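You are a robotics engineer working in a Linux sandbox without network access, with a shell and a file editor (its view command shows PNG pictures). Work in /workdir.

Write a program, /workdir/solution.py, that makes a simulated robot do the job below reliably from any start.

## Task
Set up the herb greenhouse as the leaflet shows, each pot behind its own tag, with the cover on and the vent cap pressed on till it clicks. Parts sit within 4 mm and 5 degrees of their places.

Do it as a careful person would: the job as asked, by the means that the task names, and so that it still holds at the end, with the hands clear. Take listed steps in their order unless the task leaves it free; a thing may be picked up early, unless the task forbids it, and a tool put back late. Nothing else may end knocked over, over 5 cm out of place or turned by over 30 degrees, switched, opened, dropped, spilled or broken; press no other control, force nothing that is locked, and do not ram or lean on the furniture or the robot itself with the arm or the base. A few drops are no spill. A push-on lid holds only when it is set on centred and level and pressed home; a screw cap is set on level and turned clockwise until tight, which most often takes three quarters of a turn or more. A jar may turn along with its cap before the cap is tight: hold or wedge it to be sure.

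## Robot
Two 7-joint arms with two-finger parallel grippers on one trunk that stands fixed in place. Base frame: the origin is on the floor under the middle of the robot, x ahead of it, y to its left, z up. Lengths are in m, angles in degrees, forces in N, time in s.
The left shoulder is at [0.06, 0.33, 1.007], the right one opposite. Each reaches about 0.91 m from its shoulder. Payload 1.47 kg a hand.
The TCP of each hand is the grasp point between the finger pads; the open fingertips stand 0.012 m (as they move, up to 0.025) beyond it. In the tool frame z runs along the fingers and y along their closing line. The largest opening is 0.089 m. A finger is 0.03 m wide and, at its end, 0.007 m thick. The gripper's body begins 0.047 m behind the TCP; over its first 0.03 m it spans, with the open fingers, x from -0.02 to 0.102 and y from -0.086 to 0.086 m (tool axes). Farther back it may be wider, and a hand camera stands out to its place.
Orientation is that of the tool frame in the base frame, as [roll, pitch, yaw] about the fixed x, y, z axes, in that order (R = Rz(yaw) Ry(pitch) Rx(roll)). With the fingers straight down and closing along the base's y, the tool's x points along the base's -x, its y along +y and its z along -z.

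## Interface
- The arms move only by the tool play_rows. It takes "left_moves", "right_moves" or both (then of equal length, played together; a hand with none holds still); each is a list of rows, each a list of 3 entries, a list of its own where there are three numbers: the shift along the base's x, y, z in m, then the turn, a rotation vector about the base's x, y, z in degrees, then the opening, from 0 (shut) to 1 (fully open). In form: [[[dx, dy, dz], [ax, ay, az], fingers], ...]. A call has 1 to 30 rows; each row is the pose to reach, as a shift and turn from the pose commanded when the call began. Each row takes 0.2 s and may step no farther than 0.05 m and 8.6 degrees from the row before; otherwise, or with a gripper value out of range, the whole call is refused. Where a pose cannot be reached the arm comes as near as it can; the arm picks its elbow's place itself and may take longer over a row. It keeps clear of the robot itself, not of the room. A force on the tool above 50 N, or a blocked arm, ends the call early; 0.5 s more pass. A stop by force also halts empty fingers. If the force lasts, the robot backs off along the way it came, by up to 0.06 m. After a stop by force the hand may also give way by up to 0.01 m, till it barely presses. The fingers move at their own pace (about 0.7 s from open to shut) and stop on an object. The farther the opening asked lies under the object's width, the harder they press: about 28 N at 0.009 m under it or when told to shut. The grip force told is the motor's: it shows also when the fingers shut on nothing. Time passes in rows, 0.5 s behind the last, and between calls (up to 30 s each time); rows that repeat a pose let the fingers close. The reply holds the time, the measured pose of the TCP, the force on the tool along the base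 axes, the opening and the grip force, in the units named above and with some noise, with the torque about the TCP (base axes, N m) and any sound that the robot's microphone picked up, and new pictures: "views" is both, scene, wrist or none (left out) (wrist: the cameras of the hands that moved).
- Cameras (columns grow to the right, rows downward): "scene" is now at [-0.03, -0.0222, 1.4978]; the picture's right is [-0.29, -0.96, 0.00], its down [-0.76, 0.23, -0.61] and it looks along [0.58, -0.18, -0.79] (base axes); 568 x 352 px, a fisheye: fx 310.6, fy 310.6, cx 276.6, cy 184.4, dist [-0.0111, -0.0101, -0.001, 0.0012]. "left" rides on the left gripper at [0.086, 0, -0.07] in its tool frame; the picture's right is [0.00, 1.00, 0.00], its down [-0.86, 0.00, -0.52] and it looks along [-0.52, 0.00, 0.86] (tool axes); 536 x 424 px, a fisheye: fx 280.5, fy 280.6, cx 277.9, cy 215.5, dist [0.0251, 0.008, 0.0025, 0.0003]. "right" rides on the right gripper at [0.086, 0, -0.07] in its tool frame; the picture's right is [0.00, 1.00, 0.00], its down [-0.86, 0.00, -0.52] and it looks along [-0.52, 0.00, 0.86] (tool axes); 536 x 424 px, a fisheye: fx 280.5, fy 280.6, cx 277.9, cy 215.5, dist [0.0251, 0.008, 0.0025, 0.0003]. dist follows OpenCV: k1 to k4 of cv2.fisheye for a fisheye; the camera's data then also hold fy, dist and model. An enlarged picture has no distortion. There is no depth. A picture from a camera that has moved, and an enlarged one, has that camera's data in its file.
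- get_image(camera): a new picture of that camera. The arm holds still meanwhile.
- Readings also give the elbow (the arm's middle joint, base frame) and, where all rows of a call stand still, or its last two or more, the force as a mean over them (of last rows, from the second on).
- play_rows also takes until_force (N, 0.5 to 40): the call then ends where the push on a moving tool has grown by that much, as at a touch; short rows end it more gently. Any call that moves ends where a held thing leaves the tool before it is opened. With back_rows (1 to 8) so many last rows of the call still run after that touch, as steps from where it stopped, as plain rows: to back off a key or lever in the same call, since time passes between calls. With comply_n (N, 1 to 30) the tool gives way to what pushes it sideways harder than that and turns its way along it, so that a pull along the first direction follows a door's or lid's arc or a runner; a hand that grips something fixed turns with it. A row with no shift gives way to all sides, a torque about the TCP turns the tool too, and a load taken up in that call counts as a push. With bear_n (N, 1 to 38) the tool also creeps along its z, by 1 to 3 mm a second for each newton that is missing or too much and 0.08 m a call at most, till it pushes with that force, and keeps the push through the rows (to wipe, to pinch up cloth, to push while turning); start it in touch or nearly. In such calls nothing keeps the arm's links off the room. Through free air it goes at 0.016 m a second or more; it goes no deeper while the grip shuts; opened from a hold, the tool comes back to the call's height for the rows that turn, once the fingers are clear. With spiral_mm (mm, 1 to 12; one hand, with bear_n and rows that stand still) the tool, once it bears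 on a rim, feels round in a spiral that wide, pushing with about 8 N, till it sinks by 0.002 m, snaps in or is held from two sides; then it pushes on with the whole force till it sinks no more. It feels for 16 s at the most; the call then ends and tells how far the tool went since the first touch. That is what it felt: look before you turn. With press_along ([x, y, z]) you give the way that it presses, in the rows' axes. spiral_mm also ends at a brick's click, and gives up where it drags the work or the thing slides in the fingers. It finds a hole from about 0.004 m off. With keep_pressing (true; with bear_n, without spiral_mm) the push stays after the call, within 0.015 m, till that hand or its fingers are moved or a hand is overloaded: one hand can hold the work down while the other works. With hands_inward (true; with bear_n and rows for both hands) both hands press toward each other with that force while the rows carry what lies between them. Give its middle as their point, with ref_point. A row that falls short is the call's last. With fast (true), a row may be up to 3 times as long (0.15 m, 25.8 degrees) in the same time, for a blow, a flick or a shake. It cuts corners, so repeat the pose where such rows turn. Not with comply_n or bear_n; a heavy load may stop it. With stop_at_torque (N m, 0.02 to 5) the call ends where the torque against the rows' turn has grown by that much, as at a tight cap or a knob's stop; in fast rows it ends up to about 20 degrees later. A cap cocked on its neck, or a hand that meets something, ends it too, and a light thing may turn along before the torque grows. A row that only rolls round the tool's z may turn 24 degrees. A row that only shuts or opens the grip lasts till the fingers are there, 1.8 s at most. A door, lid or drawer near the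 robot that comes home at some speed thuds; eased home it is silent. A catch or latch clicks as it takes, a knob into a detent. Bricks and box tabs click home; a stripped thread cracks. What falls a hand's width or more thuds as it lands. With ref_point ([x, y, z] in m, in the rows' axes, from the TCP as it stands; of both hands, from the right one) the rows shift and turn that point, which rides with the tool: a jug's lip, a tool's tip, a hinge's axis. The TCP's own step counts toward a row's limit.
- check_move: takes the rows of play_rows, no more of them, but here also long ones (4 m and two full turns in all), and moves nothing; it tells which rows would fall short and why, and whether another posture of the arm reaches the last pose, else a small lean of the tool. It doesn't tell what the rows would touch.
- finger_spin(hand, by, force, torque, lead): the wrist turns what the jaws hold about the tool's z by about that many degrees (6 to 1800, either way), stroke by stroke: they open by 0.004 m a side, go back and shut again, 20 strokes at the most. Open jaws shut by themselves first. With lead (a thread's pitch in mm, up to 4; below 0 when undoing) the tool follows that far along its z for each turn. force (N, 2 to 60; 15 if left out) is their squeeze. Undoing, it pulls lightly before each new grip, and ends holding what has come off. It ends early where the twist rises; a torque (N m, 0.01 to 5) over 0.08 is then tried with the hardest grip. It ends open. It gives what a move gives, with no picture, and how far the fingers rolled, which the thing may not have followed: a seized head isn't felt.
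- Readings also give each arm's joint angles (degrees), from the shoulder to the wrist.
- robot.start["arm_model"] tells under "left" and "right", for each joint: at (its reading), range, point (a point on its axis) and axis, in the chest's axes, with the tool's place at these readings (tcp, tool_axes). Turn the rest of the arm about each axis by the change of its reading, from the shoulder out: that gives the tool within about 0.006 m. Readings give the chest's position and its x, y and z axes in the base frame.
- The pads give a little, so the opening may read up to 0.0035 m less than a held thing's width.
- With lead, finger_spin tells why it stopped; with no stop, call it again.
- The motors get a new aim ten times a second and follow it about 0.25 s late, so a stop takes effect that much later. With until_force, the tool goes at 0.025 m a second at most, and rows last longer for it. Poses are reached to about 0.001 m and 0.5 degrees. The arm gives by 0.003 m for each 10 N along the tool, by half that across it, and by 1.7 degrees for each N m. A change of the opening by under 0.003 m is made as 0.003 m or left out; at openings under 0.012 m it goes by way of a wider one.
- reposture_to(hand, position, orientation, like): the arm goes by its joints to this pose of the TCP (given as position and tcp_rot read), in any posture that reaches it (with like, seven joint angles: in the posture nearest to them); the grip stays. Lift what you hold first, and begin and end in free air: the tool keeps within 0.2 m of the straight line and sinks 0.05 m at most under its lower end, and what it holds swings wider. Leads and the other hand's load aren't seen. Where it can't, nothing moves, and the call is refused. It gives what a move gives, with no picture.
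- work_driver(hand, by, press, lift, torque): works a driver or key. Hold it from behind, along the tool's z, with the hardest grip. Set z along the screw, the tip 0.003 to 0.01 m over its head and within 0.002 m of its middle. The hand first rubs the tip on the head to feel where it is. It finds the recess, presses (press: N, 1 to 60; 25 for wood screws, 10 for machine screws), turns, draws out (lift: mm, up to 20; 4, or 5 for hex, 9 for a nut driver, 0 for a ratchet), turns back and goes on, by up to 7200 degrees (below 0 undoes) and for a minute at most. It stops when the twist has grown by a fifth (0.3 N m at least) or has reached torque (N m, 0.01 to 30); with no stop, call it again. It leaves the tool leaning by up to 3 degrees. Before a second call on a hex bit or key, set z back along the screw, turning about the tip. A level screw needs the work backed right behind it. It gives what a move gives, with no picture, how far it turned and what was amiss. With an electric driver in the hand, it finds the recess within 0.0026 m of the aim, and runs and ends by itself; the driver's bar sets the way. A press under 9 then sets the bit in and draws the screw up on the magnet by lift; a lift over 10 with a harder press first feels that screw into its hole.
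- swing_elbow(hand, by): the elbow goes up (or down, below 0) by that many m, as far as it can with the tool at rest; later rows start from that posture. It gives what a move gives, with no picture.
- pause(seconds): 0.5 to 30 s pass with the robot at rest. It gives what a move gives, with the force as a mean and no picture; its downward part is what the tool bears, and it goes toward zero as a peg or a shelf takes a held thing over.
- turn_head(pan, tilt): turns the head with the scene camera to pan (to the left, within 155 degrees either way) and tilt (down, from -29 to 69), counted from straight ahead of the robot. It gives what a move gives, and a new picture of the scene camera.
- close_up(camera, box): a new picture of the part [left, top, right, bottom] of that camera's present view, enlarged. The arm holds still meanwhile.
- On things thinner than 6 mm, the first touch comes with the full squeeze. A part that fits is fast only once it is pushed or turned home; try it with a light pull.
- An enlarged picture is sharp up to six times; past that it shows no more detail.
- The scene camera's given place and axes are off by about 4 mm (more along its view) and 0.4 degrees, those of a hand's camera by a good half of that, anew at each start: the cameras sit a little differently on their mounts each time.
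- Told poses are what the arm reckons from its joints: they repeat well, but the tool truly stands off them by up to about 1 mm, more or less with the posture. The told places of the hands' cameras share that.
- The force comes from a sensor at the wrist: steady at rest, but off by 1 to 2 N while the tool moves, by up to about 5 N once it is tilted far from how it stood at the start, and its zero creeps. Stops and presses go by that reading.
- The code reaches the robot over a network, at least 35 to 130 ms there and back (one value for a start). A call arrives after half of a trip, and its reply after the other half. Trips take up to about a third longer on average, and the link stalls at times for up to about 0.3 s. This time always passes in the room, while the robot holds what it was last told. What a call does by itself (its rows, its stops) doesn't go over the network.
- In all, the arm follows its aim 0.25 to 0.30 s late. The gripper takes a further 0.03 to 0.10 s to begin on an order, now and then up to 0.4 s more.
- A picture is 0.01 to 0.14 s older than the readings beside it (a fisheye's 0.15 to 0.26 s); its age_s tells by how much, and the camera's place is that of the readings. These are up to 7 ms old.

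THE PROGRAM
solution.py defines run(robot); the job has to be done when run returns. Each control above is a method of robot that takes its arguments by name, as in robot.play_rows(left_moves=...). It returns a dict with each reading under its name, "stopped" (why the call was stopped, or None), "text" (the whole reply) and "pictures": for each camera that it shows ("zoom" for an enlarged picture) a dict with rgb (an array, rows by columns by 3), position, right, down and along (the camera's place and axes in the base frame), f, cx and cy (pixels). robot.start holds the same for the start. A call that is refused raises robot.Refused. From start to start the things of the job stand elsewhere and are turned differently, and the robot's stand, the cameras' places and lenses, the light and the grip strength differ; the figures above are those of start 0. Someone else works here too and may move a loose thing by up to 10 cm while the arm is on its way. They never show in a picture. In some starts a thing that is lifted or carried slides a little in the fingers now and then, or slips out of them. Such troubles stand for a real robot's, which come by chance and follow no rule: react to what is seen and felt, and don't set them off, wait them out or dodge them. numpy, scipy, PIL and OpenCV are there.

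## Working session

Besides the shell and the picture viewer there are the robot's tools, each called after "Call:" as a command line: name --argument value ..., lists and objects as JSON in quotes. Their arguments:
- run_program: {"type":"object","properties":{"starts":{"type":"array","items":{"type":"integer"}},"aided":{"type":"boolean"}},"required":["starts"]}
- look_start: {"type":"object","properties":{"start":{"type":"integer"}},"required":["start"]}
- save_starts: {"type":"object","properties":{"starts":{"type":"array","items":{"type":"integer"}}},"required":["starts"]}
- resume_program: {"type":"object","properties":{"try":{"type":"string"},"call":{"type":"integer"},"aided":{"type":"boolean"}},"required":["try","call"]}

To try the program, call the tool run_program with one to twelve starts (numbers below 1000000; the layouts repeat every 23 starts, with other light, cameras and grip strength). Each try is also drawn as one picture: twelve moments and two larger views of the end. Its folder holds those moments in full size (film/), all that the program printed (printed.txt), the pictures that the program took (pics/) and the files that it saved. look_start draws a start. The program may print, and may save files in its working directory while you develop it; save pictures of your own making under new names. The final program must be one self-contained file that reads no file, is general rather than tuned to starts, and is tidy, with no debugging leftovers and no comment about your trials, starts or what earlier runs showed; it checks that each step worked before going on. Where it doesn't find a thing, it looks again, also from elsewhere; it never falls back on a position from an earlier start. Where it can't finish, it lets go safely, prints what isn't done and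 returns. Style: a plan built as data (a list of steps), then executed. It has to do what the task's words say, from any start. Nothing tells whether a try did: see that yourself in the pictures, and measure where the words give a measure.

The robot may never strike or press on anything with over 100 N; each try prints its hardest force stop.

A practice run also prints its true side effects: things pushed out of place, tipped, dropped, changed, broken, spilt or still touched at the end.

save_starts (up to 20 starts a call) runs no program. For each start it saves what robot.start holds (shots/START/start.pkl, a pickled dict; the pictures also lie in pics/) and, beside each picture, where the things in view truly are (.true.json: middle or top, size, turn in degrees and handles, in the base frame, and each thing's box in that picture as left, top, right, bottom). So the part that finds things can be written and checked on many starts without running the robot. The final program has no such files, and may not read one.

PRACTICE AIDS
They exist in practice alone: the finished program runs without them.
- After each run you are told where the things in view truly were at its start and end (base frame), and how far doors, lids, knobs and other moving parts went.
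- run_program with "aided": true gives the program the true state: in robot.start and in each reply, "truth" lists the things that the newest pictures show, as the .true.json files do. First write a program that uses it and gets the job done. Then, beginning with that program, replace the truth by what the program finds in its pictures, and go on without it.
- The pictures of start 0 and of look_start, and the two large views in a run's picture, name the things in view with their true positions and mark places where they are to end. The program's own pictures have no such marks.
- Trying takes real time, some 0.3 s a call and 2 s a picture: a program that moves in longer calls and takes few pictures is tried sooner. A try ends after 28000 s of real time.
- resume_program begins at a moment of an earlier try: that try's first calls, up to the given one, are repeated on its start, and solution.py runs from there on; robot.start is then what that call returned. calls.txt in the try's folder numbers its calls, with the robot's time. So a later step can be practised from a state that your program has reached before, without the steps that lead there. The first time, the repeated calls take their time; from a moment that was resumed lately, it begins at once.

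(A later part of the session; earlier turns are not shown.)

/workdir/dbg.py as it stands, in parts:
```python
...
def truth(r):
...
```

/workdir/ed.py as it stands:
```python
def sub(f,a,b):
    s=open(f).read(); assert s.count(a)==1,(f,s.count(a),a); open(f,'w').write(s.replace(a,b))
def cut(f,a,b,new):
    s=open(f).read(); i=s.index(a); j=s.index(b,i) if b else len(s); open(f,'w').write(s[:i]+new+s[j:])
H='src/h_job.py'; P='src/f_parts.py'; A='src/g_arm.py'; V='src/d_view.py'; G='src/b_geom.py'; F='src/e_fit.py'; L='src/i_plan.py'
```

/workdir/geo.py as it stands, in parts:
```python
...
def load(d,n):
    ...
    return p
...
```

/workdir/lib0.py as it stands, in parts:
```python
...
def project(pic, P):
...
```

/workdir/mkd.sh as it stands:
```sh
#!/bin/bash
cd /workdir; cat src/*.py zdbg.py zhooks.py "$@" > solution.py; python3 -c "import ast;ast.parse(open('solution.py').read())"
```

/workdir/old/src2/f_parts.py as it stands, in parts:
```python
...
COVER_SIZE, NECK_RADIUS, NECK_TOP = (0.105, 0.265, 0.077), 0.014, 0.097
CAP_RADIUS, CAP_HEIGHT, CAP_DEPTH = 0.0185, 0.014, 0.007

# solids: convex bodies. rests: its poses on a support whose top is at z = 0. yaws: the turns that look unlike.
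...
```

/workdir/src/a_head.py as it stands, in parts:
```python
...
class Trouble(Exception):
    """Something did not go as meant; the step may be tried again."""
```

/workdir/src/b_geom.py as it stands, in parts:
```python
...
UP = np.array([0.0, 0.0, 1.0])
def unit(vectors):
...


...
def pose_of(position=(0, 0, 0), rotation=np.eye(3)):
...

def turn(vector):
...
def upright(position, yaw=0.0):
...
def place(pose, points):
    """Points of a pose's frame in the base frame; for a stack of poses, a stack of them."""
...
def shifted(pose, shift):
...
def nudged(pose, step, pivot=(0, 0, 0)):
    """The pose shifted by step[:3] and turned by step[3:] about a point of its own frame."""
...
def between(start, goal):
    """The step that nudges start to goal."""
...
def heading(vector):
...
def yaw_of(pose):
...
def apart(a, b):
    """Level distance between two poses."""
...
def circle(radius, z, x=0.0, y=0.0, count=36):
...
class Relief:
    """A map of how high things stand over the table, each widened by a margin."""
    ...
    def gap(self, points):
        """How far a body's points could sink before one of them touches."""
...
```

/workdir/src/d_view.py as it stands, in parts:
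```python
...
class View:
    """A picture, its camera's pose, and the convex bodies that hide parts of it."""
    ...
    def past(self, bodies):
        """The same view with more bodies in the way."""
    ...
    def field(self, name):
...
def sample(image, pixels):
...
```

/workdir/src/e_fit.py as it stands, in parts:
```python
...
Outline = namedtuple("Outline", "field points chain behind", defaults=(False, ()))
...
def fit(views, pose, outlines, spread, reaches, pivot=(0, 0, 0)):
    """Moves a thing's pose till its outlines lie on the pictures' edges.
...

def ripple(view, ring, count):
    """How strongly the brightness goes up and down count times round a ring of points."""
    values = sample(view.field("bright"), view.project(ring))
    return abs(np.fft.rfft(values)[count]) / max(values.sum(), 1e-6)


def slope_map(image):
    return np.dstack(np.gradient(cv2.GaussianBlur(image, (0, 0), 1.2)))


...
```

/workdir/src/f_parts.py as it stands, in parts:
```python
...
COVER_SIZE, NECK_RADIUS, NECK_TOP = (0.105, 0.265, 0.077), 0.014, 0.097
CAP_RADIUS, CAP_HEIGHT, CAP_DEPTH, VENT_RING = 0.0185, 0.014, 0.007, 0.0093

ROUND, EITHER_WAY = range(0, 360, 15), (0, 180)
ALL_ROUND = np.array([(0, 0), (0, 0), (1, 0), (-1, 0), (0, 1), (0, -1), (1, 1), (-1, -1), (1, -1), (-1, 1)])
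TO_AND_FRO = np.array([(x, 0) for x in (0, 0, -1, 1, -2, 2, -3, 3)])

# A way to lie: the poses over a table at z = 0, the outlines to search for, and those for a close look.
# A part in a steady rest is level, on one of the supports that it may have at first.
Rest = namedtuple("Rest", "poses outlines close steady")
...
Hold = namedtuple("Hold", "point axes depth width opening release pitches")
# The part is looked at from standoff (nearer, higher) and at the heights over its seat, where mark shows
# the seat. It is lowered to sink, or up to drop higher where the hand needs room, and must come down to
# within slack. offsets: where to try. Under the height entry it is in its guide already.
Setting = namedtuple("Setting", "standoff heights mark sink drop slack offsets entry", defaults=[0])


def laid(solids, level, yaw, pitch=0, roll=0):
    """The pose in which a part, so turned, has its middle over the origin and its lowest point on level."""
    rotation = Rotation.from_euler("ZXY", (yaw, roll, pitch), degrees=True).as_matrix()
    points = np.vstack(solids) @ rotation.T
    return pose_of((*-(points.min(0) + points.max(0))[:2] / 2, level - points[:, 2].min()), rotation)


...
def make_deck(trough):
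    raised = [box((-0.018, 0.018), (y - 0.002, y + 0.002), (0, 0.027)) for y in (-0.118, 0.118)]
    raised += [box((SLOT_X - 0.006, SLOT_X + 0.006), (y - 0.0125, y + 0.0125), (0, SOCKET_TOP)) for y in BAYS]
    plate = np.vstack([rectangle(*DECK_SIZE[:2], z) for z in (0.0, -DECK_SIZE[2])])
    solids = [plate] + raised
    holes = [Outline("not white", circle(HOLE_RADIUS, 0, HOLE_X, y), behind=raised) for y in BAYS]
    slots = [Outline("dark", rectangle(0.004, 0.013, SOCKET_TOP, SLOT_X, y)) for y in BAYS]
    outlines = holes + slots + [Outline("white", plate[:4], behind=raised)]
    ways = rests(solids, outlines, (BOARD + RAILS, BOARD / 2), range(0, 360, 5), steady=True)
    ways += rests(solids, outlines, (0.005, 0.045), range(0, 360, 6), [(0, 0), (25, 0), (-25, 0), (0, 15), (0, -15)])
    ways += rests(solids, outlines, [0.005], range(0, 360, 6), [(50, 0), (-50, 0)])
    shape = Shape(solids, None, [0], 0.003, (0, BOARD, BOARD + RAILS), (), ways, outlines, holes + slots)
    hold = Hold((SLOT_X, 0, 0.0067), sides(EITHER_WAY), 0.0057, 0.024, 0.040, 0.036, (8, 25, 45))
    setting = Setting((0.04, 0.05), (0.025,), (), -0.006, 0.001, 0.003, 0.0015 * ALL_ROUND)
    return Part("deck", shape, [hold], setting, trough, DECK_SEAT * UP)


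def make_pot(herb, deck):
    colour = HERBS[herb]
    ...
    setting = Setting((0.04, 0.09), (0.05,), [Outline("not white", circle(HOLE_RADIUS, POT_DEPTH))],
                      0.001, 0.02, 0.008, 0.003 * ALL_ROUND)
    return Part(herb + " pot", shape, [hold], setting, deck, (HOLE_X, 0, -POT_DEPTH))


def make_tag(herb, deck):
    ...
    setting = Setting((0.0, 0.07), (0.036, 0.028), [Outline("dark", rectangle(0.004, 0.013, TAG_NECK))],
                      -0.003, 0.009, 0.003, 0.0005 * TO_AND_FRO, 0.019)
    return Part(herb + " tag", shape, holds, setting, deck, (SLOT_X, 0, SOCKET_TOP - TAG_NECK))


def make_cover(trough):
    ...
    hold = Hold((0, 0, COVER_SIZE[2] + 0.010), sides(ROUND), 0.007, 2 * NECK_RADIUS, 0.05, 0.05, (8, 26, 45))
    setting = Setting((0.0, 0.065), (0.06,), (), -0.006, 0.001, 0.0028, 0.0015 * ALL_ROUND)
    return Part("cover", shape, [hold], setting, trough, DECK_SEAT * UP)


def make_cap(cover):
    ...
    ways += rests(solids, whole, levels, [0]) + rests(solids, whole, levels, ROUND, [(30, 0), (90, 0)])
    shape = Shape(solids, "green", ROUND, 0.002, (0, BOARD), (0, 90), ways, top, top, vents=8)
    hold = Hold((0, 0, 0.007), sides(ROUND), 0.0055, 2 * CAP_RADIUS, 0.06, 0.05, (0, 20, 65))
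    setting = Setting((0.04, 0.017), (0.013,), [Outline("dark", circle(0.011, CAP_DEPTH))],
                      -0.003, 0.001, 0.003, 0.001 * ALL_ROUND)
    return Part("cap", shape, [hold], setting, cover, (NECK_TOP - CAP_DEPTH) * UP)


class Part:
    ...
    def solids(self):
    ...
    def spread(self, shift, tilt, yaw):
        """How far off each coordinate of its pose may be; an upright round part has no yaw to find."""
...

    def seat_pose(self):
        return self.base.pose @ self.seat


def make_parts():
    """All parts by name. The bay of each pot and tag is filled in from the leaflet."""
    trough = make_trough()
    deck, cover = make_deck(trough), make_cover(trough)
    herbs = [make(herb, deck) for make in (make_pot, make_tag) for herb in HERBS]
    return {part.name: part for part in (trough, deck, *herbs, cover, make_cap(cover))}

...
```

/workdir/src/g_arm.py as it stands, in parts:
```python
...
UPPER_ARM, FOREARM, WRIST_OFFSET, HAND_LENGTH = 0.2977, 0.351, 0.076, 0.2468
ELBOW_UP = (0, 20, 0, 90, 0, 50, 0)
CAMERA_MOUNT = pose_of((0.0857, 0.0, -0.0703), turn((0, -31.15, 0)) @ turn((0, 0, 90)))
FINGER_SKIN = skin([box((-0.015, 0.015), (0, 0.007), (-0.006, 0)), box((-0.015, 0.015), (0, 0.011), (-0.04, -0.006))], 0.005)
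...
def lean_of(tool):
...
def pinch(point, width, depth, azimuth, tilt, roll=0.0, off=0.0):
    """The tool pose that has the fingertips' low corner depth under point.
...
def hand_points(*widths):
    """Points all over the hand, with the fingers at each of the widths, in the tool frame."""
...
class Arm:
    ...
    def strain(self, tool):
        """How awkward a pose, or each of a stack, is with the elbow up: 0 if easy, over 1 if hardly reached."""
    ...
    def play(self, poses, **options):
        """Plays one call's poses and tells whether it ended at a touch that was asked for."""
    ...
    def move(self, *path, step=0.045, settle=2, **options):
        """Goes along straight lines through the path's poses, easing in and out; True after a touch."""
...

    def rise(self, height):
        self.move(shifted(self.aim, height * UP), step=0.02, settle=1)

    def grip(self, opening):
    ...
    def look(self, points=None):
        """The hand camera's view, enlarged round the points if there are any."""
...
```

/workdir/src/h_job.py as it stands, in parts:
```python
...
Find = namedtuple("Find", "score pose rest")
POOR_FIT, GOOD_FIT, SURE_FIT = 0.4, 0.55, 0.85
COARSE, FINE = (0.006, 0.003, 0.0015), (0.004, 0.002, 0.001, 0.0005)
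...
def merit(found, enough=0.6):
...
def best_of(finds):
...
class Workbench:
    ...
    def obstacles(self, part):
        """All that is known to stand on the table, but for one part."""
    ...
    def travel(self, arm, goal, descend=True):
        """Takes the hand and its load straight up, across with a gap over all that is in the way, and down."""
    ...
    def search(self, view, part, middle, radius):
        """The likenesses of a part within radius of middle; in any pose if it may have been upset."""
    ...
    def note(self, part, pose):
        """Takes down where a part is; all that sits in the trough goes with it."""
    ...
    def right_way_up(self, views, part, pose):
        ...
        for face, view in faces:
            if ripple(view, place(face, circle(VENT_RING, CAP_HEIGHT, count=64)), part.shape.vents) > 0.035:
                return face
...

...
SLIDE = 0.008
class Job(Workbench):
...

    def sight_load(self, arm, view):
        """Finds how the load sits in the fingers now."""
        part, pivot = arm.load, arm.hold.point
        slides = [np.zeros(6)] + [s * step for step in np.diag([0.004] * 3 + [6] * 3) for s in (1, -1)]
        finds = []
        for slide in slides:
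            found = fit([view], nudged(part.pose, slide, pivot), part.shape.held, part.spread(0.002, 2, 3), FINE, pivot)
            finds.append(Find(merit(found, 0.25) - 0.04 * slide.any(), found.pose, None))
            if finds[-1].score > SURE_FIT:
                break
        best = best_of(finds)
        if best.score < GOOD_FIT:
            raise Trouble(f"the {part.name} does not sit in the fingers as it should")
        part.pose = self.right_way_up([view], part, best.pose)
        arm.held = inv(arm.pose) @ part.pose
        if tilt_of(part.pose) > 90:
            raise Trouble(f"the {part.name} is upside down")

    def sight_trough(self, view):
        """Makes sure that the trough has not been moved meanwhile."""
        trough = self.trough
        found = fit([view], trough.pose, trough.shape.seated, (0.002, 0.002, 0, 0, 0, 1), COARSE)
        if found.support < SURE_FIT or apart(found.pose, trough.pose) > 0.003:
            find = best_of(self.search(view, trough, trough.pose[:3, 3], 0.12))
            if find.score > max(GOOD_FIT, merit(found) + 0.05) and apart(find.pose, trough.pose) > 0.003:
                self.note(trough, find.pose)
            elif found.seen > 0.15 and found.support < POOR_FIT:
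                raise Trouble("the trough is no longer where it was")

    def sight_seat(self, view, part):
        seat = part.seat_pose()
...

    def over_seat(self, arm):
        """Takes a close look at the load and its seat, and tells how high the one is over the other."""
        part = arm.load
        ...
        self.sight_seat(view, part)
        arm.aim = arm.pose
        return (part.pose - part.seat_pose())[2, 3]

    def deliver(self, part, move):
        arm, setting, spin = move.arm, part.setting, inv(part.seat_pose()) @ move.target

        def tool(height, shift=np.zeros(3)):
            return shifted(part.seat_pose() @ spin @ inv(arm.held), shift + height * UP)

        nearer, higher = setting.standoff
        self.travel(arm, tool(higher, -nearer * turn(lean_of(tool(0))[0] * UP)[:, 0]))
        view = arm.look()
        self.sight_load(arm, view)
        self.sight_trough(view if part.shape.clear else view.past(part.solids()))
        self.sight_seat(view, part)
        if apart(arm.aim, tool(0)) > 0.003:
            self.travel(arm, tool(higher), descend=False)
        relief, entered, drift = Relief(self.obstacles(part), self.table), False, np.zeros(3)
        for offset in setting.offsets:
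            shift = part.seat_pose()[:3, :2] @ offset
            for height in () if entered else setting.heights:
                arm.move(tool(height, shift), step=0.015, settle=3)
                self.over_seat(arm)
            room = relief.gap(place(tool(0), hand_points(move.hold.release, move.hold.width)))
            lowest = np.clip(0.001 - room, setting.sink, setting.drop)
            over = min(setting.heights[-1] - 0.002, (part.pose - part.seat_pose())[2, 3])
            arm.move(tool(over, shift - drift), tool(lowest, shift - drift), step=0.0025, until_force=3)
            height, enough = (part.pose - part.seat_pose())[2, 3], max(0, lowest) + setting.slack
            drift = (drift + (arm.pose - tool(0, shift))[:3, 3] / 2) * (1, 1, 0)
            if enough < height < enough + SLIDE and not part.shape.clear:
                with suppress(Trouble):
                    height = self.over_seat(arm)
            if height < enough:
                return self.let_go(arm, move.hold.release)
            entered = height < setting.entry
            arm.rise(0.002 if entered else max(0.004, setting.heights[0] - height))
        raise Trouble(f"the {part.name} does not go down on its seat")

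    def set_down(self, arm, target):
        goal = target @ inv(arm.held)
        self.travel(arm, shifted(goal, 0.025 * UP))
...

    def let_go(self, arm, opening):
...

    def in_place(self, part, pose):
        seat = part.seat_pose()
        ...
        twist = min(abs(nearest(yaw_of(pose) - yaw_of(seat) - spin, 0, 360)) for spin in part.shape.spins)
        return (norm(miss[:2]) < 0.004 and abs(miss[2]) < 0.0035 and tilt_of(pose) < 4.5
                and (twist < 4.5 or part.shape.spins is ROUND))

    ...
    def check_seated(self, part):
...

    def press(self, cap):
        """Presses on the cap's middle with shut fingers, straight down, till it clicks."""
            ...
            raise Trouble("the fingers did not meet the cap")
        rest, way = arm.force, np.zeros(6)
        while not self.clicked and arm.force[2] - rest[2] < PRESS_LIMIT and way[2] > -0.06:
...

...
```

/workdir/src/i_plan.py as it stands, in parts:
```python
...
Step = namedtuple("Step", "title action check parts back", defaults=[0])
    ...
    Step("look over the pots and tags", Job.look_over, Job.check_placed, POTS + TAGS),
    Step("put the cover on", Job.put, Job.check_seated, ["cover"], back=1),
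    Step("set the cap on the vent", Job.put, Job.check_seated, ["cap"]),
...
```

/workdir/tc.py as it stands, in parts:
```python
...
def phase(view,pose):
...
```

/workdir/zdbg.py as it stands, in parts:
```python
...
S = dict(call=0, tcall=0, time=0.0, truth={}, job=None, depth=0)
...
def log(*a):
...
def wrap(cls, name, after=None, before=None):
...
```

```bash
cd /workdir && rm -rf old/src4 && cp -r src old/src4
python3 - <<'E'
from ed import *
# --- parts
sub(P,"CAP_RADIUS, CAP_HEIGHT, CAP_DEPTH, VENT_RING = 0.0185, 0.014, 0.007, 0.0093",
      "CAP_RADIUS, CAP_HEIGHT, CAP_DEPTH = 0.0185, 0.014, 0.007\nVENT_RING, VENT_RADIUS = 0.009, 0.002")
cut(P,"ALL_ROUND = np.array","\n# A way to lie","""TO_AND_FRO = np.array([(x, 0, 0) for x in (0, 0, -1, 1, -2, 2, -3, 3)])
ALL_ROUND = np.array([(0, 0, 0)] * 2 + [way * axis for axis in (*np.eye(3), *2 * np.eye(3)[:2]) for way in (1, -1)])
""")
cut(P,"# The part is looked at from standoff","\n\ndef laid",'''# The part is looked at from standoff (nearer, higher) and at the heights over its seat, where mark shows
# the seat. At brink, just over its guide, it is lined up. It is lowered to sink, or up to drop higher where
# the hand needs room, and must come down to within slack. offsets: where to try (x, y, yaw).
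# Under the height entry it is in its guide already.
Setting = namedtuple("Setting", "standoff heights mark brink sink drop slack offsets entry", defaults=[0])
''')
sub(P,"Setting((0.04, 0.05), (0.025,), (), -0.006, 0.001, 0.003, 0.0015 * ALL_ROUND)",
      "Setting((0.04, 0.05), (0.025,), (), 0.015, -0.006, 0.001, 0.003, ALL_ROUND * (0.0007, 0.0006, 0.3))")
sub(P,"""0.001, 0.02, 0.008, 0.003 * ALL_ROUND)""","""0.046, 0.001, 0.02, 0.008, ALL_ROUND * (0.002, 0.002, 0))""")
sub(P,"""-0.003, 0.009, 0.003, 0.0005 * TO_AND_FRO, 0.019)""","""0.026, -0.003, 0.009, 0.003, 0.0005 * TO_AND_FRO, 0.019)""")
sub(P,"Setting((0.0, 0.065), (0.06,), (), -0.006, 0.001, 0.0028, 0.0015 * ALL_ROUND)",
      "Setting((0.0, 0.065), (0.06,), (), 0.013, -0.006, 0.001, 0.0028, ALL_ROUND * (0.001, 0.001, 0.4))")
sub(P,"""-0.003, 0.001, 0.003, 0.001 * ALL_ROUND)""","""0.010, -0.003, 0.001, 0.003, ALL_ROUND * (0.001, 0.001, 0))""")
sub(P,"ways, top, top, vents=8)","ways, whole, top, vents=8)")
# --- fit
cut(F,"def ripple","\n\ndef slope_map",'''def ripple(view, ring, count):
    """The wave of dark spots, count of them, round a ring of points: its strength and its phase."""
    values = sample(view.field("bright"), view.project(ring))
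    return -np.fft.rfft(values)[count] / max(values.sum(), 1e-6)
''')
sub(P,"""    def seat_pose(self):
        return self.base.pose @ self.seat
""","""    def seat_pose(self):
        return self.base.pose @ self.seat

    def vent_holes(self, view, pose):
        \"\"\"How strongly its ring of vent holes shows in a view, and their outlines.\"\"\"
        count = self.shape.vents
        wave = ripple(view, place(pose, circle(VENT_RING, CAP_HEIGHT, count=64)), count)
        middles = circle(VENT_RING, 0, count=count) @ turn(np.angle(wave, deg=True) / count * UP)
        return abs(wave), [Outline("dark", circle(VENT_RADIUS, CAP_HEIGHT, x, y, 12)) for x, y, _ in middles]
""")
sub(H,"if ripple(view, place(face, circle(VENT_RING, CAP_HEIGHT, count=64)), part.shape.vents) > 0.035:","if part.vent_holes(view, face)[0] > 0.035:")
# --- arm
sub(A,"""    def rise(self, height):""","""    def trim(self, goal, within=0.0004):
        \"\"\"Makes up for small misses till, seen from above, all of the load is that near to where goal has it.\"\"\"
        points = place(self.held, self.load.skin)
        for _ in range(TRIMS):
            if np.abs(place(goal, points) - place(self.pose, points))[:, :2].max() > within:
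                self.play([nudged(self.aim, 0.8 * between(self.pose, goal))] * 2)

    def rise(self, height):""")
sub(A,"ELBOW_UP = (0, 20, 0, 90, 0, 50, 0)\n","ELBOW_UP, TRIMS = (0, 20, 0, 90, 0, 50, 0), 6\n")
# --- job
cut(H,"    def sight_load(","    def sight_seat(",'''    def sight_load(self, arm, view):
        """Finds how the load sits in the fingers now."""
        part, pivot, outlines = arm.load, arm.hold.point, arm.load.shape.held
        slides = [np.zeros(6)] + [s * step for step in np.diag([0.004] * 3 + [6] * 3) for s in (1, -1)]
        finds = []
        for slide in slides:
            found = fit([view], nudged(part.pose, slide, pivot), outlines, part.spread(0.002, 2, 3), FINE, pivot)
            if part.shape.vents:
                holes = part.vent_holes(view, found.pose)[1]
                found = fit([view], found.pose, outlines + holes, part.spread(0.002, 4, 1), FINE[2:], pivot)
            finds.append(Find(merit(found, 0.25) - 0.04 * slide.any(), found.pose, None))
            if finds[-1].score > SURE_FIT:
                break
        best = best_of(finds)
        if best.score < GOOD_FIT:
            raise Trouble(f"the {part.name} does not sit in the fingers as it should")
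        part.pose, arm.held = best.pose, inv(arm.pose) @ best.pose

    def sight_trough(self, view):
        """Makes sure that the trough has not been moved meanwhile."""
        trough = self.trough
        found = fit([view], trough.pose, trough.shape.seated, (0.002, 0.002, 0, 0, 0, 1), COARSE)
        if found.support < SURE_FIT or apart(found.pose, trough.pose) > 0.003:
            find = best_of(self.search(view, trough, trough.pose[:3, 3], 0.12))
            if find.score > max(GOOD_FIT, merit(found) + 0.05) and apart(find.pose, trough.pose) > 0.008:
                self.note(trough, find.pose)
            elif found.seen > 0.15 and found.support < POOR_FIT:
                raise Trouble("the trough is no longer where it was")

''')
cut(H,"    def deliver(","    def set_down(",'''    def deliver(self, part, move):
        """Carries the load over its seat, lines it up and lowers it; a little aside if it meets an edge."""
        arm, setting, spin = move.arm, part.setting, inv(part.seat_pose()) @ move.target

        def tool(height, offset=(0, 0, 0)):
            return part.seat_pose() @ upright((*offset[:2], height), offset[2]) @ spin @ inv(arm.held)

        nearer, higher = setting.standoff
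        self.travel(arm, shifted(tool(higher), -nearer * turn(lean_of(tool(0))[0] * UP)[:, 0]))
        view = arm.look()
        self.sight_load(arm, view)
        self.sight_trough(view if part.shape.clear else view.past(part.solids()))
        self.sight_seat(view, part)
        if apart(arm.aim, tool(0)) > 0.003:
            self.travel(arm, tool(higher), descend=False)
        relief, entered = Relief(self.obstacles(part), self.table), False
        for offset in setting.offsets:
            for height in () if entered else setting.heights:
                arm.move(tool(height, offset), step=0.015, settle=3)
                self.over_seat(arm)
            brink = tool(part.height() if entered else setting.brink, offset)
            if not arm.move(brink, step=0.005, until_force=3) and not entered:
                arm.trim(brink)
            room = relief.gap(place(tool(0), hand_points(move.hold.release, move.hold.width)))
            lowest = np.clip(0.001 - room, setting.sink, setting.drop)
            arm.move(shifted(arm.aim, (lowest - part.height()) * UP), step=0.0025, until_force=3)
            enough = max(0, lowest) + setting.slack
            if enough < part.height() < enough + SLIDE and not part.shape.clear:
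                with suppress(Trouble):
                    self.over_seat(arm)
            if part.height() < enough:
                return self.let_go(arm, move.hold.release)
            entered = part.height() < setting.entry
            arm.rise(0.002 if entered else max(0.004, setting.heights[0] - part.height()))
        raise Trouble(f"the {part.name} does not go down on its seat")

''')
sub(H,'''"""Takes a close look at the load and its seat, and tells how high the one is over the other."""''','''"""Takes a close look at the load and its seat."""''')
sub(H,"""        arm.aim = arm.pose
        return (part.pose - part.seat_pose())[2, 3]
""","""        arm.aim = arm.pose
""")
sub(P,"""    def vent_holes(""","""    def height(self):
        \"\"\"How high it is over its seat.\"\"\"
        return (self.pose - self.seat_pose())[2, 3]

    def vent_holes(""")
sub(H,"abs(miss[2]) < 0.0035","-0.006 < miss[2] < 0.0035")
cut(H,"    def press(","        rest, way = arm.force",'''    def check_closed(self, cover):
        """A cover that has caught on the rim looks much alike, so its height is felt too."""
        self.check_seated(cover)
        rise = self.touch(place(cover.pose, (0, 0.035, COVER_SIZE[2])), yaw_of(self.trough.pose))
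        self.worker.rise(0.04)
        if rise > 0.002:
            cover.placed, cover.upset = False, True
            raise Trouble("the cover stands on the rim")

    def press(self, cap):
        """Presses on the cap's middle with shut fingers, straight down, till it clicks."""
        arm, point = self.worker, place(cap.pose, CAP_HEIGHT * UP)
        self.touch(point, heading(point - arm.shoulder))
''')
sub(H,"""    def in_place(self""","""    def touch(self, point, azimuth):
        \"\"\"Sets the shut fingers lightly down on a point, and tells how much higher than that they met something.\"\"\"
        arm = self.worker
        poses = [pinch(point, 0, 0.0005, azimuth, tilt) for tilt in (18, 24, 30, 36)]
        top = next((pose for pose in poses if arm.strain(pose) < 0.6), poses[-1])
        arm.grip(0)
        self.travel(arm, shifted(top, 0.01 * UP))
        if not arm.move(shifted(top, -0.006 * UP), step=0.003, until_force=3):
            raise Trouble("the fingers met nothing")
        return (arm.pose - top)[2, 3]

    def in_place(self""")
sub(L,'Step("put the cover on", Job.put, Job.check_seated,','Step("put the cover on", Job.put, Job.check_closed,')
E
cat >> zhooks.py <<'E'
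wrap(Job, 'touch', lambda s, o, f, p, a: log('touch', None if o is None else round(o * 1000, 1)))
def a_trim(s, o, f, goal):
    pts = place(s.held, s.load.skin); log('trim left', (np.abs(place(goal, pts) - place(s.pose, pts)).max(0) * 1000).round(2).tolist(), 'calls', S['call'] - S['c0'])
def b_trim(s, goal):
    pts = place(s.held, s.load.skin); S['c0'] = S['call']; return f"trim {s.load.name} {(np.abs(place(goal, pts) - place(s.pose, pts)).max(0) * 1000).round(2).tolist()}"
wrap(Arm, 'trim', a_trim, b_trim)
E
cat > tc3.py <<'E'
from tc import *
class FakeArm: pass
rng=np.random.default_rng(0)
job=Job.__new__(Job); E={}
for name,d,old in C:
    v=View.__new__(View); v.__dict__.update(d); v.rgb=v.rgb.astype(np.float32); v.fields={}
    t=v.truth['vent cap']; p0=pose_of(np.array(t['centre'])-0.007*UP); cam=unit((v.pose-p0)[:3,3]*(1,1,0)); row=[]
    for slide in (np.zeros(6),np.append(0.004*cam,np.zeros(3)),np.append(-0.004*cam+0.002*UP,10*np.cross(UP,cam)),np.append(0.004*UP,-10*np.cross(UP,cam))):
        a=FakeArm(); a.load=part; a.hold=part.holds[0]; a.pose=np.eye(4); part.pose=nudged(p0,slide,pivot)
        try: job.sight_load(a,v)
        except Trouble: row.append('X'); continue
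        dp=(place(part.pose,part.centre)-t['centre'])*1000; row.append(f'{dp@cam:5.1f}{dp[2]:5.1f}{np.degrees(part.pose[:3,2]@cam):6.1f}{np.degrees(part.pose[:3,2]@np.cross(UP,cam)):5.1f} y{yaw_of(part.pose):5.1f}')
    print(name,'zoom' if v.dist is None else 'wide',f"{t['tilt']:2d}",' |'.join(row))
E
python3 tc3.py
```

```text
23 #219 wide  0  -1.9 -2.5   0.7 -0.4 y -0.3 | -1.8 -2.5   0.6 -0.4 y -0.4 | -3.3 -5.1   4.9 -0.1 y -0.2 | -2.7 -4.1   1.1 -2.0 y -0.2
23 #222 zoom  2  -0.5 -0.1  -2.4  0.9 y -1.5 | -0.5 -0.1  -2.5  0.9 y -2.3 | -0.5 -0.1  -2.5  0.9 y -0.6 | -0.5 -0.1  -2.4  0.9 y -1.5
24 #193 wide  0  -0.8 -1.5  -0.7 -0.2 y  0.2 | -0.8 -1.5  -0.6 -0.3 y  0.1 | -0.8 -1.6  -0.4  0.1 y -0.4 | -0.8 -1.4  -1.5 -0.5 y  0.7
24 #196 zoom  1   0.5  0.8  -2.0  0.2 y  0.7 |  0.5  0.8  -2.0  0.2 y -1.0 |  0.4  0.8  -2.0  0.2 y  6.2 |  0.5  0.8  -2.0  0.2 y  1.1
25 #254 wide  0  -2.2 -2.4  -0.3 -0.2 y  0.1 | -2.2 -2.4  -0.2 -0.1 y  0.1 | -2.3 -2.6   0.1  0.0 y -0.2 | -2.0 -1.9  -0.8 -0.4 y  0.1
25 #257 zoom  2  -1.4  1.3  -2.1  0.9 y  0.7 | -1.5  1.2  -2.1  0.9 y  4.5 | -1.4  1.3  -2.1  0.9 y  2.3 | -1.4  1.3  -2.1  0.9 y -0.7
26 #200 wide  0  -1.4 -2.0  -0.6 -0.9 y -0.3 | -1.4 -2.0  -0.7 -0.9 y -0.3 | -1.5 -2.2  -0.3 -0.7 y -0.3 | -1.3 -1.7  -1.6 -1.1 y  1.0
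26 #203 zoom  2   0.0  1.0  -2.0  0.8 y  0.7 |  0.0  1.0  -1.9  0.9 y -2.9 |  0.0  1.0  -2.0  0.9 y -3.9 |  0.0  1.0  -1.9  0.8 y  1.5
27 #193 wide  0  -1.4 -1.6  -0.8 -1.0 y -0.1 | -1.4 -1.6  -0.8 -1.1 y -0.2 | -1.4 -1.7  -0.6 -0.2 y -0.4 | -1.1 -1.0  -1.8 -1.2 y  0.1
27 #196 zoom  1  -0.3  1.2  -2.0  0.5 y  1.8 | -0.3  1.2  -2.0  0.5 y -3.0 | -0.3  1.2  -2.0  0.5 y  1.4 | -0.3  1.2  -2.0  0.4 y  2.0
11 #194 wide  0  -0.1 -0.2  -0.4  0.1 y  0.2 | -0.1 -0.2  -0.5  0.1 y  0.1 | -0.2 -0.3  -0.4  0.7 y -0.9 |  0.1  0.3  -1.4  0.2 y  0.5
11 #197 zoom  2   0.4  1.0  -2.3  0.7 y  3.2 |  0.4  1.0  -2.3  0.7 y  3.4 |  0.4  0.9  -2.3  0.8 y -0.3 |  0.4  0.9  -2.3  0.7 y  1.1
28 #212 wide  0  -1.0 -0.8  -0.9 -0.4 y -0.3 | -1.0 -0.7  -1.0 -0.4 y -0.2 | -1.1 -1.0  -0.5 -0.9 y  0.5 | -0.7 -0.3  -1.8 -0.6 y -0.7
28 #215 zoom  2   0.3  0.5  -2.5  0.3 y  1.2 |  0.3  0.5  -2.5  0.3 y  0.2 |  0.3  0.5  -2.6  0.3 y -1.7 |  0.3  0.5  -2.5  0.3 y  0.7
29 #303 wide  0  -1.0 -1.2  -0.8 -0.2 y -0.2 | -1.0 -1.2  -0.8 -0.2 y -0.3 | -1.0 -1.3  -0.6  0.3 y -0.7 | -0.8 -0.9  -1.6 -0.4 y  1.0
29 #306 zoom  1   0.2  0.6  -1.9  0.3 y  0.6 |  0.2  0.6  -2.0  0.3 y -0.9 |  0.2  0.6  -2.0  0.3 y  0.3 |  0.2  0.6  -1.9  0.3 y -0.7
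30 #207 wide  0  -0.8 -2.2  -1.1 -0.6 y  0.2 | -0.8 -2.3  -1.1 -0.7 y  0.1 | -0.8 -2.2  -0.9 -1.0 y  0.0 | -0.4 -1.3  -2.5 -0.4 y -0.5
30 #210 zoom  2  -0.6  1.1  -2.1  0.9 y -2.0 | -0.6  1.1  -2.1  1.0 y -0.6 | -0.6  1.1  -2.1  1.0 y -1.5 | -0.6  1.1  -2.1  1.0 y -1.3
31 #262 wide  0  -0.3 -1.3  -0.2 -0.1 y  0.4 | -0.3 -1.3  -0.3 -0.1 y  0.4 | -2.4 -4.8   6.0 -0.5 y -0.3 | -0.2 -1.1  -0.9 -0.4 y -0.2
31 #265 zoom  2   0.4  0.9  -2.4  0.9 y  1.5 |  0.4  0.9  -2.4  0.9 y -1.8 |  0.4  0.9  -2.4  0.9 y  1.0 |  0.4  0.9  -2.4  0.9 y -0.6
33 #191 wide  0  -1.1 -3.5   1.9 -0.8 y  0.2 | -1.1 -3.5   1.9 -1.1 y  0.0 | -1.0 -3.3   1.8 -1.1 y -0.4 | -1.1 -3.6   1.4 -0.3 y -0.0
33 #194 zoom  1  -0.4  0.1  -0.7  0.8 y  0.2 | -0.4  0.0  -0.6  0.9 y -1.3 | -0.4 -0.1  -0.5  0.6 y  2.7 | -0.4 -0.0  -0.5  0.7 y  3.5
34 #194 wide  0  -1.5 -1.3  -0.9 -1.0 y -0.2 | -1.5 -1.2  -0.9 -0.9 y  0.0 | -1.6 -1.3  -0.7 -0.2 y -0.7 | -1.2 -0.7  -2.1 -1.1 y  0.6
34 #197 zoom  2   0.2  1.0  -1.7  0.8 y  0.8 |  0.2  1.0  -1.7  0.8 y  0.1 |  0.2  0.9  -1.7  0.8 y -2.0 |  0.2  1.0  -1.7  0.9 y  2.7
34 #199 zoom 13  -0.7  0.4 -12.8  1.5 y  1.5 | -0.7  0.4 -12.8  1.5 y -1.4 | -0.7  0.5 -12.8  1.5 y -0.3 | -0.7  0.4 -12.8  1.5 y  0.9
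34 #202 zoom 13  -0.1  1.0 -13.0  1.1 y  1.1 | -0.1  1.0 -13.0  1.1 y -0.4 | -0.1  0.4 -14.1  1.0 y  0.3 | -0.1  0.9 -13.0  1.1 y  1.9
34 #222 wide  0  -0.9 -1.7  -2.1 -0.2 y  0.1 | -0.9 -1.7  -2.0 -0.2 y  0.1 |X | -0.5 -1.0  -3.0 -0.6 y  0.3
```

```bash
cd /workdir && ./mkd.sh
```

```text
(no output)
```

Call:
run_program --starts '[29,30,32,34,46,47]' --aided true

```text
start 29: the program ran to its end; ended at 418 s after 256 calls; force stops 0; side effects: none; picture: runs/035_start29/film.png
truly, at the start (base frame, m): herb trough middle [0.696, -0.005, 0.771], turned -91.0 degrees; pot deck middle [0.669, -0.236, 0.777], turned 2.0 degrees; basil pot middle [0.675, 0.24, 0.789], turned -90.0 degrees; basil tag middle [0.766, 0.34, 0.775], turned -90.0 degrees; chives pot middle [0.765, 0.24, 0.789], turned -40.0 degrees; chives tag middle [0.636, 0.34, 0.775], turned -90.0 degrees; sage pot middle [0.601, 0.229, 0.789], turned 81.0 degrees; sage tag middle [0.701, 0.34, 0.775], turned -90.0 degrees; clear cover middle [0.674, -0.367, 0.798], turned 2.0 degrees; vent cap middle [0.575, 0.34, 0.757], turned -90.0 degrees; left herb greenhouse board middle [0.69, 0.285, 0.758], turned -90.0 degrees; right herb greenhouse board middle [0.671, -0.301, 0.751], turned -88.0 degrees
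truly, at the end (base frame, m): herb trough middle [0.696, -0.005, 0.771], turned -91.0 degrees; pot deck middle [0.697, -0.005, 0.805], turned -91.0 degrees; basil pot middle [0.713, 0.073, 0.793], turned -90.0 degrees; basil tag middle [0.662, 0.073, 0.807], turned -91.0 degrees; chives pot middle [0.712, -0.005, 0.793], turned -41.0 degrees; chives tag middle [0.661, -0.005, 0.807], turned -91.0 degrees; sage pot middle [0.711, -0.083, 0.793], turned 79.0 degrees; sage tag middle [0.661, -0.083, 0.807], turned -90.0 degrees; clear cover middle [0.697, -0.005, 0.842], turned 89.0 degrees; vent cap middle [0.697, -0.005, 0.889], turned -90.0 degrees; right herb greenhouse board middle [0.671, -0.301, 0.751], turned -88.0 degrees
The greenhouse is set up.
calls 256 time 418.0

start 30: the program ran to its end; ended at 412 s after 245 calls; force stops 0; side effects: none; picture: runs/035_start30/film.png
truly, at the start (base frame, m): herb trough middle [0.709, -0.002, 0.771], turned -100.0 degrees; pot deck middle [0.699, -0.239, 0.777], turned -1.0 degrees; basil pot middle [0.673, 0.243, 0.789], turned -89.0 degrees; basil tag middle [0.761, 0.345, 0.775], turned -89.0 degrees; chives pot middle [0.763, 0.245, 0.789], turned -39.0 degrees; chives tag middle [0.632, 0.342, 0.775], turned -89.0 degrees; sage pot middle [0.598, 0.236, 0.789], turned 26.0 degrees; sage tag middle [0.697, 0.344, 0.775], turned -89.0 degrees; clear cover middle [0.696, -0.37, 0.798], turned -1.0 degrees; vent cap middle [0.571, 0.341, 0.757], turned -89.0 degrees
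truly, at the end (base frame, m): herb trough middle [0.709, -0.002, 0.771], turned -100.0 degrees; pot deck middle [0.709, -0.001, 0.805], turned -101.0 degrees; basil pot middle [0.737, 0.073, 0.793], turned -116.0 degrees; basil tag middle [0.688, 0.082, 0.807], turned -101.0 degrees; chives pot middle [0.723, -0.004, 0.793], turned -38.0 degrees; chives tag middle [0.674, 0.006, 0.807], turned -101.0 degrees; sage pot middle [0.708, -0.08, 0.793], turned 14.0 degrees; sage tag middle [0.659, -0.071, 0.807], turned -100.0 degrees; clear cover middle [0.709, -0.001, 0.842], turned 79.0 degrees; vent cap middle [0.709, -0.001, 0.889], turned -67.0 degrees
The greenhouse is set up.
calls 245 time 411.5

start 32: the program ran to its end; ended at 432 s after 255 calls; force stops 0; side effects: none; picture: runs/035_start32/film.png
truly, at the start (base frame, m): herb trough middle [0.725, 0.092, 0.771], turned -82.0 degrees; pot deck middle [0.693, -0.152, 0.777], turned 2.0 degrees; basil pot middle [0.669, 0.338, 0.789], turned -88.0 degrees; basil tag middle [0.755, 0.441, 0.775], turned -88.0 degrees; chives pot middle [0.771, 0.329, 0.789], turned -146.0 degrees; chives tag middle [0.625, 0.436, 0.775], turned -88.0 degrees; sage pot middle [0.579, 0.334, 0.789], turned 12.0 degrees; sage tag middle [0.69, 0.439, 0.775], turned -88.0 degrees; clear cover middle [0.698, -0.283, 0.798], turned 2.0 degrees; vent cap middle [0.575, 0.418, 0.757], turned -61.0 degrees; left herb greenhouse board middle [0.682, 0.383, 0.758], turned -88.0 degrees
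truly, at the end (base frame, m): herb trough middle [0.725, 0.092, 0.771], turned -82.0 degrees; pot deck middle [0.725, 0.093, 0.805], turned -82.0 degrees; basil pot middle [0.728, 0.172, 0.793], turned -83.0 degrees; basil tag middle [0.679, 0.165, 0.807], turned -82.0 degrees; chives pot middle [0.739, 0.095, 0.793], turned -152.0 degrees; chives tag middle [0.69, 0.088, 0.807], turned -82.0 degrees; sage pot middle [0.75, 0.018, 0.793], turned 23.0 degrees; sage tag middle [0.7, 0.01, 0.807], turned -82.0 degrees; clear cover middle [0.725, 0.093, 0.842], turned 98.0 degrees; vent cap middle [0.725, 0.093, 0.889], turned -129.0 degrees; left herb greenhouse board middle [0.682, 0.383, 0.758], turned -88.0 degrees
The greenhouse is set up.
calls 255 time 431.5

start 34: the program ran to its end; ended at 831 s after 461 calls; force stops 0; side effects: none; picture: runs/035_start34/film.png
truly, at the start (base frame, m): herb trough middle [0.719, 0.108, 0.771], turned -98.0 degrees; pot deck middle [0.676, -0.139, 0.777], turned 1.0 degrees; basil pot middle [0.673, 0.341, 0.789], turned -89.0 degrees; basil tag middle [0.762, 0.443, 0.775], turned -89.0 degrees; chives pot middle [0.763, 0.343, 0.789], turned -39.0 degrees; chives tag middle [0.632, 0.441, 0.775], turned -89.0 degrees; sage pot middle [0.583, 0.331, 0.789], turned 7.0 degrees; sage tag middle [0.697, 0.442, 0.775], turned -89.0 degrees; clear cover middle [0.678, -0.27, 0.798], turned 1.0 degrees; vent cap middle [0.571, 0.44, 0.757], turned -89.0 degrees; right herb greenhouse board middle [0.677, -0.204, 0.751], turned -89.0 degrees; left herb greenhouse board middle [0.687, 0.387, 0.758], turned -89.0 degrees
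truly, at the end (base frame, m): herb trough middle [0.719, 0.108, 0.771], turned -98.0 degrees; pot deck middle [0.719, 0.107, 0.805], turned -98.0 degrees; basil pot middle [0.744, 0.182, 0.793], turned -101.0 degrees; basil tag middle [0.694, 0.19, 0.807], turned -98.0 degrees; chives pot middle [0.733, 0.106, 0.793], turned -38.0 degrees; chives tag middle [0.684, 0.113, 0.807], turned -98.0 degrees; sage pot middle [0.722, 0.029, 0.793], turned 0.0 degrees; sage tag middle [0.673, 0.035, 0.807], turned -98.0 degrees; clear cover middle [0.721, 0.109, 0.842], turned 82.0 degrees; vent cap middle [0.721, 0.109, 0.889], turned -84.0 degrees; left herb greenhouse board middle [0.687, 0.387, 0.758], turned -89.0 degrees
put the cover on: the right arm fell short of its aim (out of reach)
look over the pots and tags: no hand can get at the chives tag
put the cover on: the right arm fell short of its aim (out of reach)
look over the pots and tags: no hand can get at the chives tag
put the cover on: the right arm fell short of its aim (out of reach)
look over the pots and tags: no hand can get at the chives tag
The greenhouse is set up.
calls 461 time 830.6

start 46: the program ran to its end; ended at 474 s after 266 calls; force stops 0; side effects: none; picture: runs/035_start46/film.png
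truly, at the start (base frame, m): herb trough middle [0.725, 0.005, 0.771], turned -96.0 degrees; pot deck middle [0.669, -0.237, 0.777], turned 2.0 degrees; basil pot middle [0.675, 0.24, 0.789], turned -90.0 degrees; basil tag middle [0.766, 0.34, 0.775], turned -90.0 degrees; chives pot middle [0.765, 0.24, 0.789], turned -40.0 degrees; chives tag middle [0.636, 0.34, 0.775], turned -90.0 degrees; sage pot middle [0.565, 0.239, 0.789], turned -156.0 degrees; sage tag middle [0.701, 0.34, 0.775], turned -90.0 degrees; clear cover middle [0.675, -0.368, 0.798], turned 2.0 degrees; vent cap middle [0.575, 0.34, 0.757], turned -90.0 degrees; left herb greenhouse board middle [0.69, 0.285, 0.758], turned -90.0 degrees; right herb greenhouse board middle [0.672, -0.302, 0.751], turned -88.0 degrees
truly, at the end (base frame, m): herb trough middle [0.725, 0.005, 0.771], turned -96.0 degrees; pot deck middle [0.727, 0.006, 0.805], turned -96.0 degrees; basil pot middle [0.749, 0.082, 0.793], turned -80.0 degrees; basil tag middle [0.699, 0.086, 0.807], turned -96.0 degrees; chives pot middle [0.741, 0.004, 0.793], turned -45.0 degrees; chives tag middle [0.691, 0.009, 0.807], turned -96.0 degrees; sage pot middle [0.733, -0.074, 0.793], turned -160.0 degrees; sage tag middle [0.683, -0.069, 0.807], turned -97.0 degrees; clear cover middle [0.726, 0.005, 0.842], turned 84.0 degrees; vent cap middle [0.726, 0.005, 0.889], turned -81.0 degrees; right herb greenhouse board middle [0.672, -0.302, 0.751], turned -88.0 degrees
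The greenhouse is set up.
calls 266 time 473.9

start 47: the program ran to its end; ended at 458 s after 277 calls; force stops 0; side effects: none; picture: runs/035_start47/film.png
truly, at the start (base frame, m): herb trough middle [0.714, 0.098, 0.771], turned -86.0 degrees; pot deck middle [0.705, -0.159, 0.777], turned 0.0 degrees; basil pot middle [0.665, 0.344, 0.789], turned -92.0 degrees; basil tag middle [0.76, 0.44, 0.775], turned -92.0 degrees; chives pot middle [0.755, 0.34, 0.789], turned -42.0 degrees; chives tag middle [0.63, 0.445, 0.775], turned -92.0 degrees; sage pot middle [0.576, 0.347, 0.789], turned 8.0 degrees; sage tag middle [0.695, 0.443, 0.775], turned -92.0 degrees; clear cover middle [0.706, -0.29, 0.798], turned 0.0 degrees; vent cap middle [0.569, 0.447, 0.757], turned -92.0 degrees
truly, at the end (base frame, m): herb trough middle [0.714, 0.098, 0.771], turned -86.0 degrees; pot deck middle [0.715, 0.098, 0.805], turned -86.0 degrees; basil pot middle [0.723, 0.177, 0.793], turned -85.0 degrees; basil tag middle [0.673, 0.173, 0.807], turned -86.0 degrees; chives pot middle [0.729, 0.1, 0.793], turned -41.0 degrees; chives tag middle [0.678, 0.096, 0.807], turned -86.0 degrees; sage pot middle [0.734, 0.021, 0.793], turned 13.0 degrees; sage tag middle [0.685, 0.018, 0.807], turned -86.0 degrees; clear cover middle [0.715, 0.099, 0.842], turned 94.0 degrees; vent cap middle [0.715, 0.099, 0.889], turned -87.0 degrees; left herb greenhouse board middle [0.682, 0.388, 0.758], turned -92.0 degrees
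The greenhouse is set up.
calls 277 time 458.0
```

```bash
cd /workdir; for s in 29 30 32 46 47; do echo "## $s: $(grep -c TROUBLE runs/035_start$s/log.txt) troubles; $(tail -1 runs/035_start$s/log.txt)"; grep -E "trim|let go|touch " runs/035_start$s/log.txt | sed 's/^\[[ 0-9.]*\] *//' | awk '/^trim left/{printf "->%s%s%s n%s; ",$3,$4,$5,$7;next} /^trim/{printf "%s",$0;next} {print " | "$0}' | sed 's/trim //g; s/let go .* over seat//' | cut -c1-230; done
```

```text
## 29: 0 troubles; [256 418.0] end; cpu 27.716182961 MB 222
deck [0.42, 0.22, 0.92]->[0.29,0.36,0.4] n2;  |  [ 0.7  0.1 -0.5]
basil pot [0.43, 0.25, 0.31]->[0.2,0.22,0.26] n1;  |  [ 0.6 -0.3  4.3]
chives pot [0.79, 0.74, 0.99]->[0.41,0.48,0.49] n6;  |  [ 0.6 -0.1  4.1]
sage pot [0.32, 0.49, 0.66]->[0.37,0.32,0.46] n1;  |  [-0.1 -0.3  3.9]
basil tag [0.1, 0.52, 0.43]->[0.73,0.82,0.35] n6;  |  [ 0.2 -0.4 -0.7]
chives tag [0.4, 0.62, 0.43]->[0.39,0.09,0.19] n3;  |  [ 0.2  0.5 -0.9]
sage tag [0.23, 0.2, 0.08]->[0.23,0.2,0.08] n0;  |  [ 0.  -0.4 -0.4]
cover [0.75, 0.47, 0.57]->[1.33,1.05,0.6] n6;  |  [ 0.2 -0.6 -1. ]
 | touch -2.0
cap [0.44, 0.19, 0.17]->[0.06,0.19,0.6] n4;  |  [ 0.1 -0.4  0.6]
 | touch -0.1
## 30: 0 troubles; [245 411.5] end; cpu 28.186075218 MB 223
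deck [0.41, 0.44, 1.12]->[0.59,0.37,0.39] n6;  |  [0.2 0.3 0.6]
basil pot [0.59, 0.5, 0.19]->[0.31,0.32,0.15] n2;  |  [0.9 0.2 4.9]
chives pot [0.79, 0.22, 0.26]->[0.36,0.14,0.51] n1;  |  [ 0.4 -0.3  4.6]
sage pot [0.26, 0.33, 0.39]->[0.26,0.33,0.39] n0;  |  [-0.  -0.2  4.9]
basil tag [0.14, 0.43, 0.14]->[0.1,0.17,0.15] n1;  |  [-0.  -0.7 -1.1]
chives tag [0.16, 0.49, 0.31]->[0.07,0.23,0.41] n1;  |  [-0.1  0.6 -0.9]
sage tag [0.04, 0.33, 0.1]->[0.04,0.33,0.1] n0;  |  [ 0.2 -0.1  0.2]
cover [0.8, 0.86, 0.85]->[1.68,0.54,0.65] n6;  |  [-0.  -0.   0.3]
 | touch -1.0
cap [0.25, 0.19, 0.46]->[0.25,0.19,0.46] n0;  |  [ 0.5 -0.1  0.8]
 | touch 0.6
## 32: 0 troubles; [255 431.5] end; cpu 28.165888106 MB 222
deck [0.45, 0.08, 0.57]->[0.14,0.38,0.07] n2;  |  [ 0.7  0.7 -0.1]
basil pot [0.52, 0.8, 0.33]->[0.35,0.31,0.26] n1;  |  [-0.1 -0.5  3.5]
chives pot [0.47, 0.33, 0.2]->[0.31,0.31,0.15] n2;  |  [ 0.4 -0.4  4.9]
sage pot [0.48, 0.73, 0.39]->[0.08,0.34,0.19] n1;  |  [0.2 0.1 3.2]
basil tag [0.71, 0.42, 0.23]->[0.44,0.68,0.78] n6;  |  [-0.4 -0.3 -1.6]
chives tag [0.49, 0.56, 0.76]->[0.49,0.56,0.48] n6;  |  [-0.3  0.3 -1.6]
sage tag [0.24, 0.55, 0.12]->[0.36,0.05,0.12] n6;  |  [-0.4 -0.8 -0.8]
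cover [0.51, 0.77, 0.55]->[0.39,0.16,0.39] n5;  |  [ 0.2  0.4 -0.5]
 | touch -1.7
cap [1.08, 0.71, 0.11]->[0.14,0.36,0.14] n4;  |  [0.4 0.2 0. ]
 | touch -0.5
## 46: 0 troubles; [266 473.9] end; cpu 29.006752783000003 MB 212
deck [0.7, 1.08, 0.45]->[0.62,0.4,0.84] n6;  |  [-0.3  0.3 -0.1]
basil pot [0.28, 0.53, 0.66]->[0.34,0.25,0.25] n1;  |  [0.6 0.3 3.7]
chives pot [0.36, 0.69, 0.52]->[0.94,1.19,0.65] n6;  |  [0.3 0.3 4.1]
sage pot [0.19, 0.39, 0.22]->[0.19,0.39,0.22] n0;  |  [ 0.2 -0.6  3.6]
basil tag [1.11, 0.21, 0.46]->[0.25,0.18,0.66] n2;  |  [ 0.   0.1 -2.1]
chives tag [0.53, 0.09, 0.11]->[0.37,0.14,0.93] n3;  |  [ 0.3  0.2 -2.1]
sage tag [0.56, 0.37, 0.53]->[0.35,0.33,0.45] n1;  |  [ 0.2  0.1 -1.4]
cover [1.07, 0.63, 0.38]->[0.39,0.31,0.58] n2;  |  [ 0.5 -0.   0. ]
 | touch -1.6
cap [0.18, 0.61, 0.31]->[0.71,0.31,0.81] n6; cap [0.37, 0.13, 0.52]->[0.37,0.13,0.52] n0;  |  [-0.  -0.3 -1.2]
 | touch -1.3
## 47: 0 troubles; [277 458.0] end; cpu 28.20013394 MB 217
deck [0.46, 0.32, 0.66]->[0.32,0.29,0.98] n2; deck [0.37, 0.35, 0.7]->[0.37,0.35,0.7] n0;  |  [ 0.5  0.1 -0.1]
basil pot [0.92, 0.24, 0.58]->[0.37,0.23,0.32] n6;  |  [ 0.  -0.2  3.9]
chives pot [0.32, 0.14, 0.22]->[0.32,0.14,0.22] n0;  |  [0.2 0.3 4.2]
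sage pot [0.84, 0.79, 0.25]->[0.85,0.99,0.36] n6;  |  [-0.5 -0.7  3.6]
basil tag [0.82, 0.55, 0.21]->[0.25,0.21,0.13] n2;  |  [ 0.1 -0.8 -0.5]
chives tag [0.14, 0.4, 0.72]->[0.34,0.17,0.33] n2;  |  [-0.5  0.6 -0.7]
sage tag [0.27, 0.71, 0.15]->[0.37,0.28,0.53] n1;  |  [ 0.4  0.1 -0.2]
cover [0.69, 0.86, 0.93]->[1.53,0.41,0.53] n6; cover [0.61, 0.27, 0.29]->[1.88,0.77,0.37] n6; cover [0.54, 0.48, 0.75]->[0.84,0.38,1.05] n6;  |  [ 0.9  0.7 -0.1]
 | touch -1.3
cap [0.17, 0.31, 1.01]->[0.17,0.31,1.01] n0;  |  [0.5 0.  0.8]
 | touch 0.5
```

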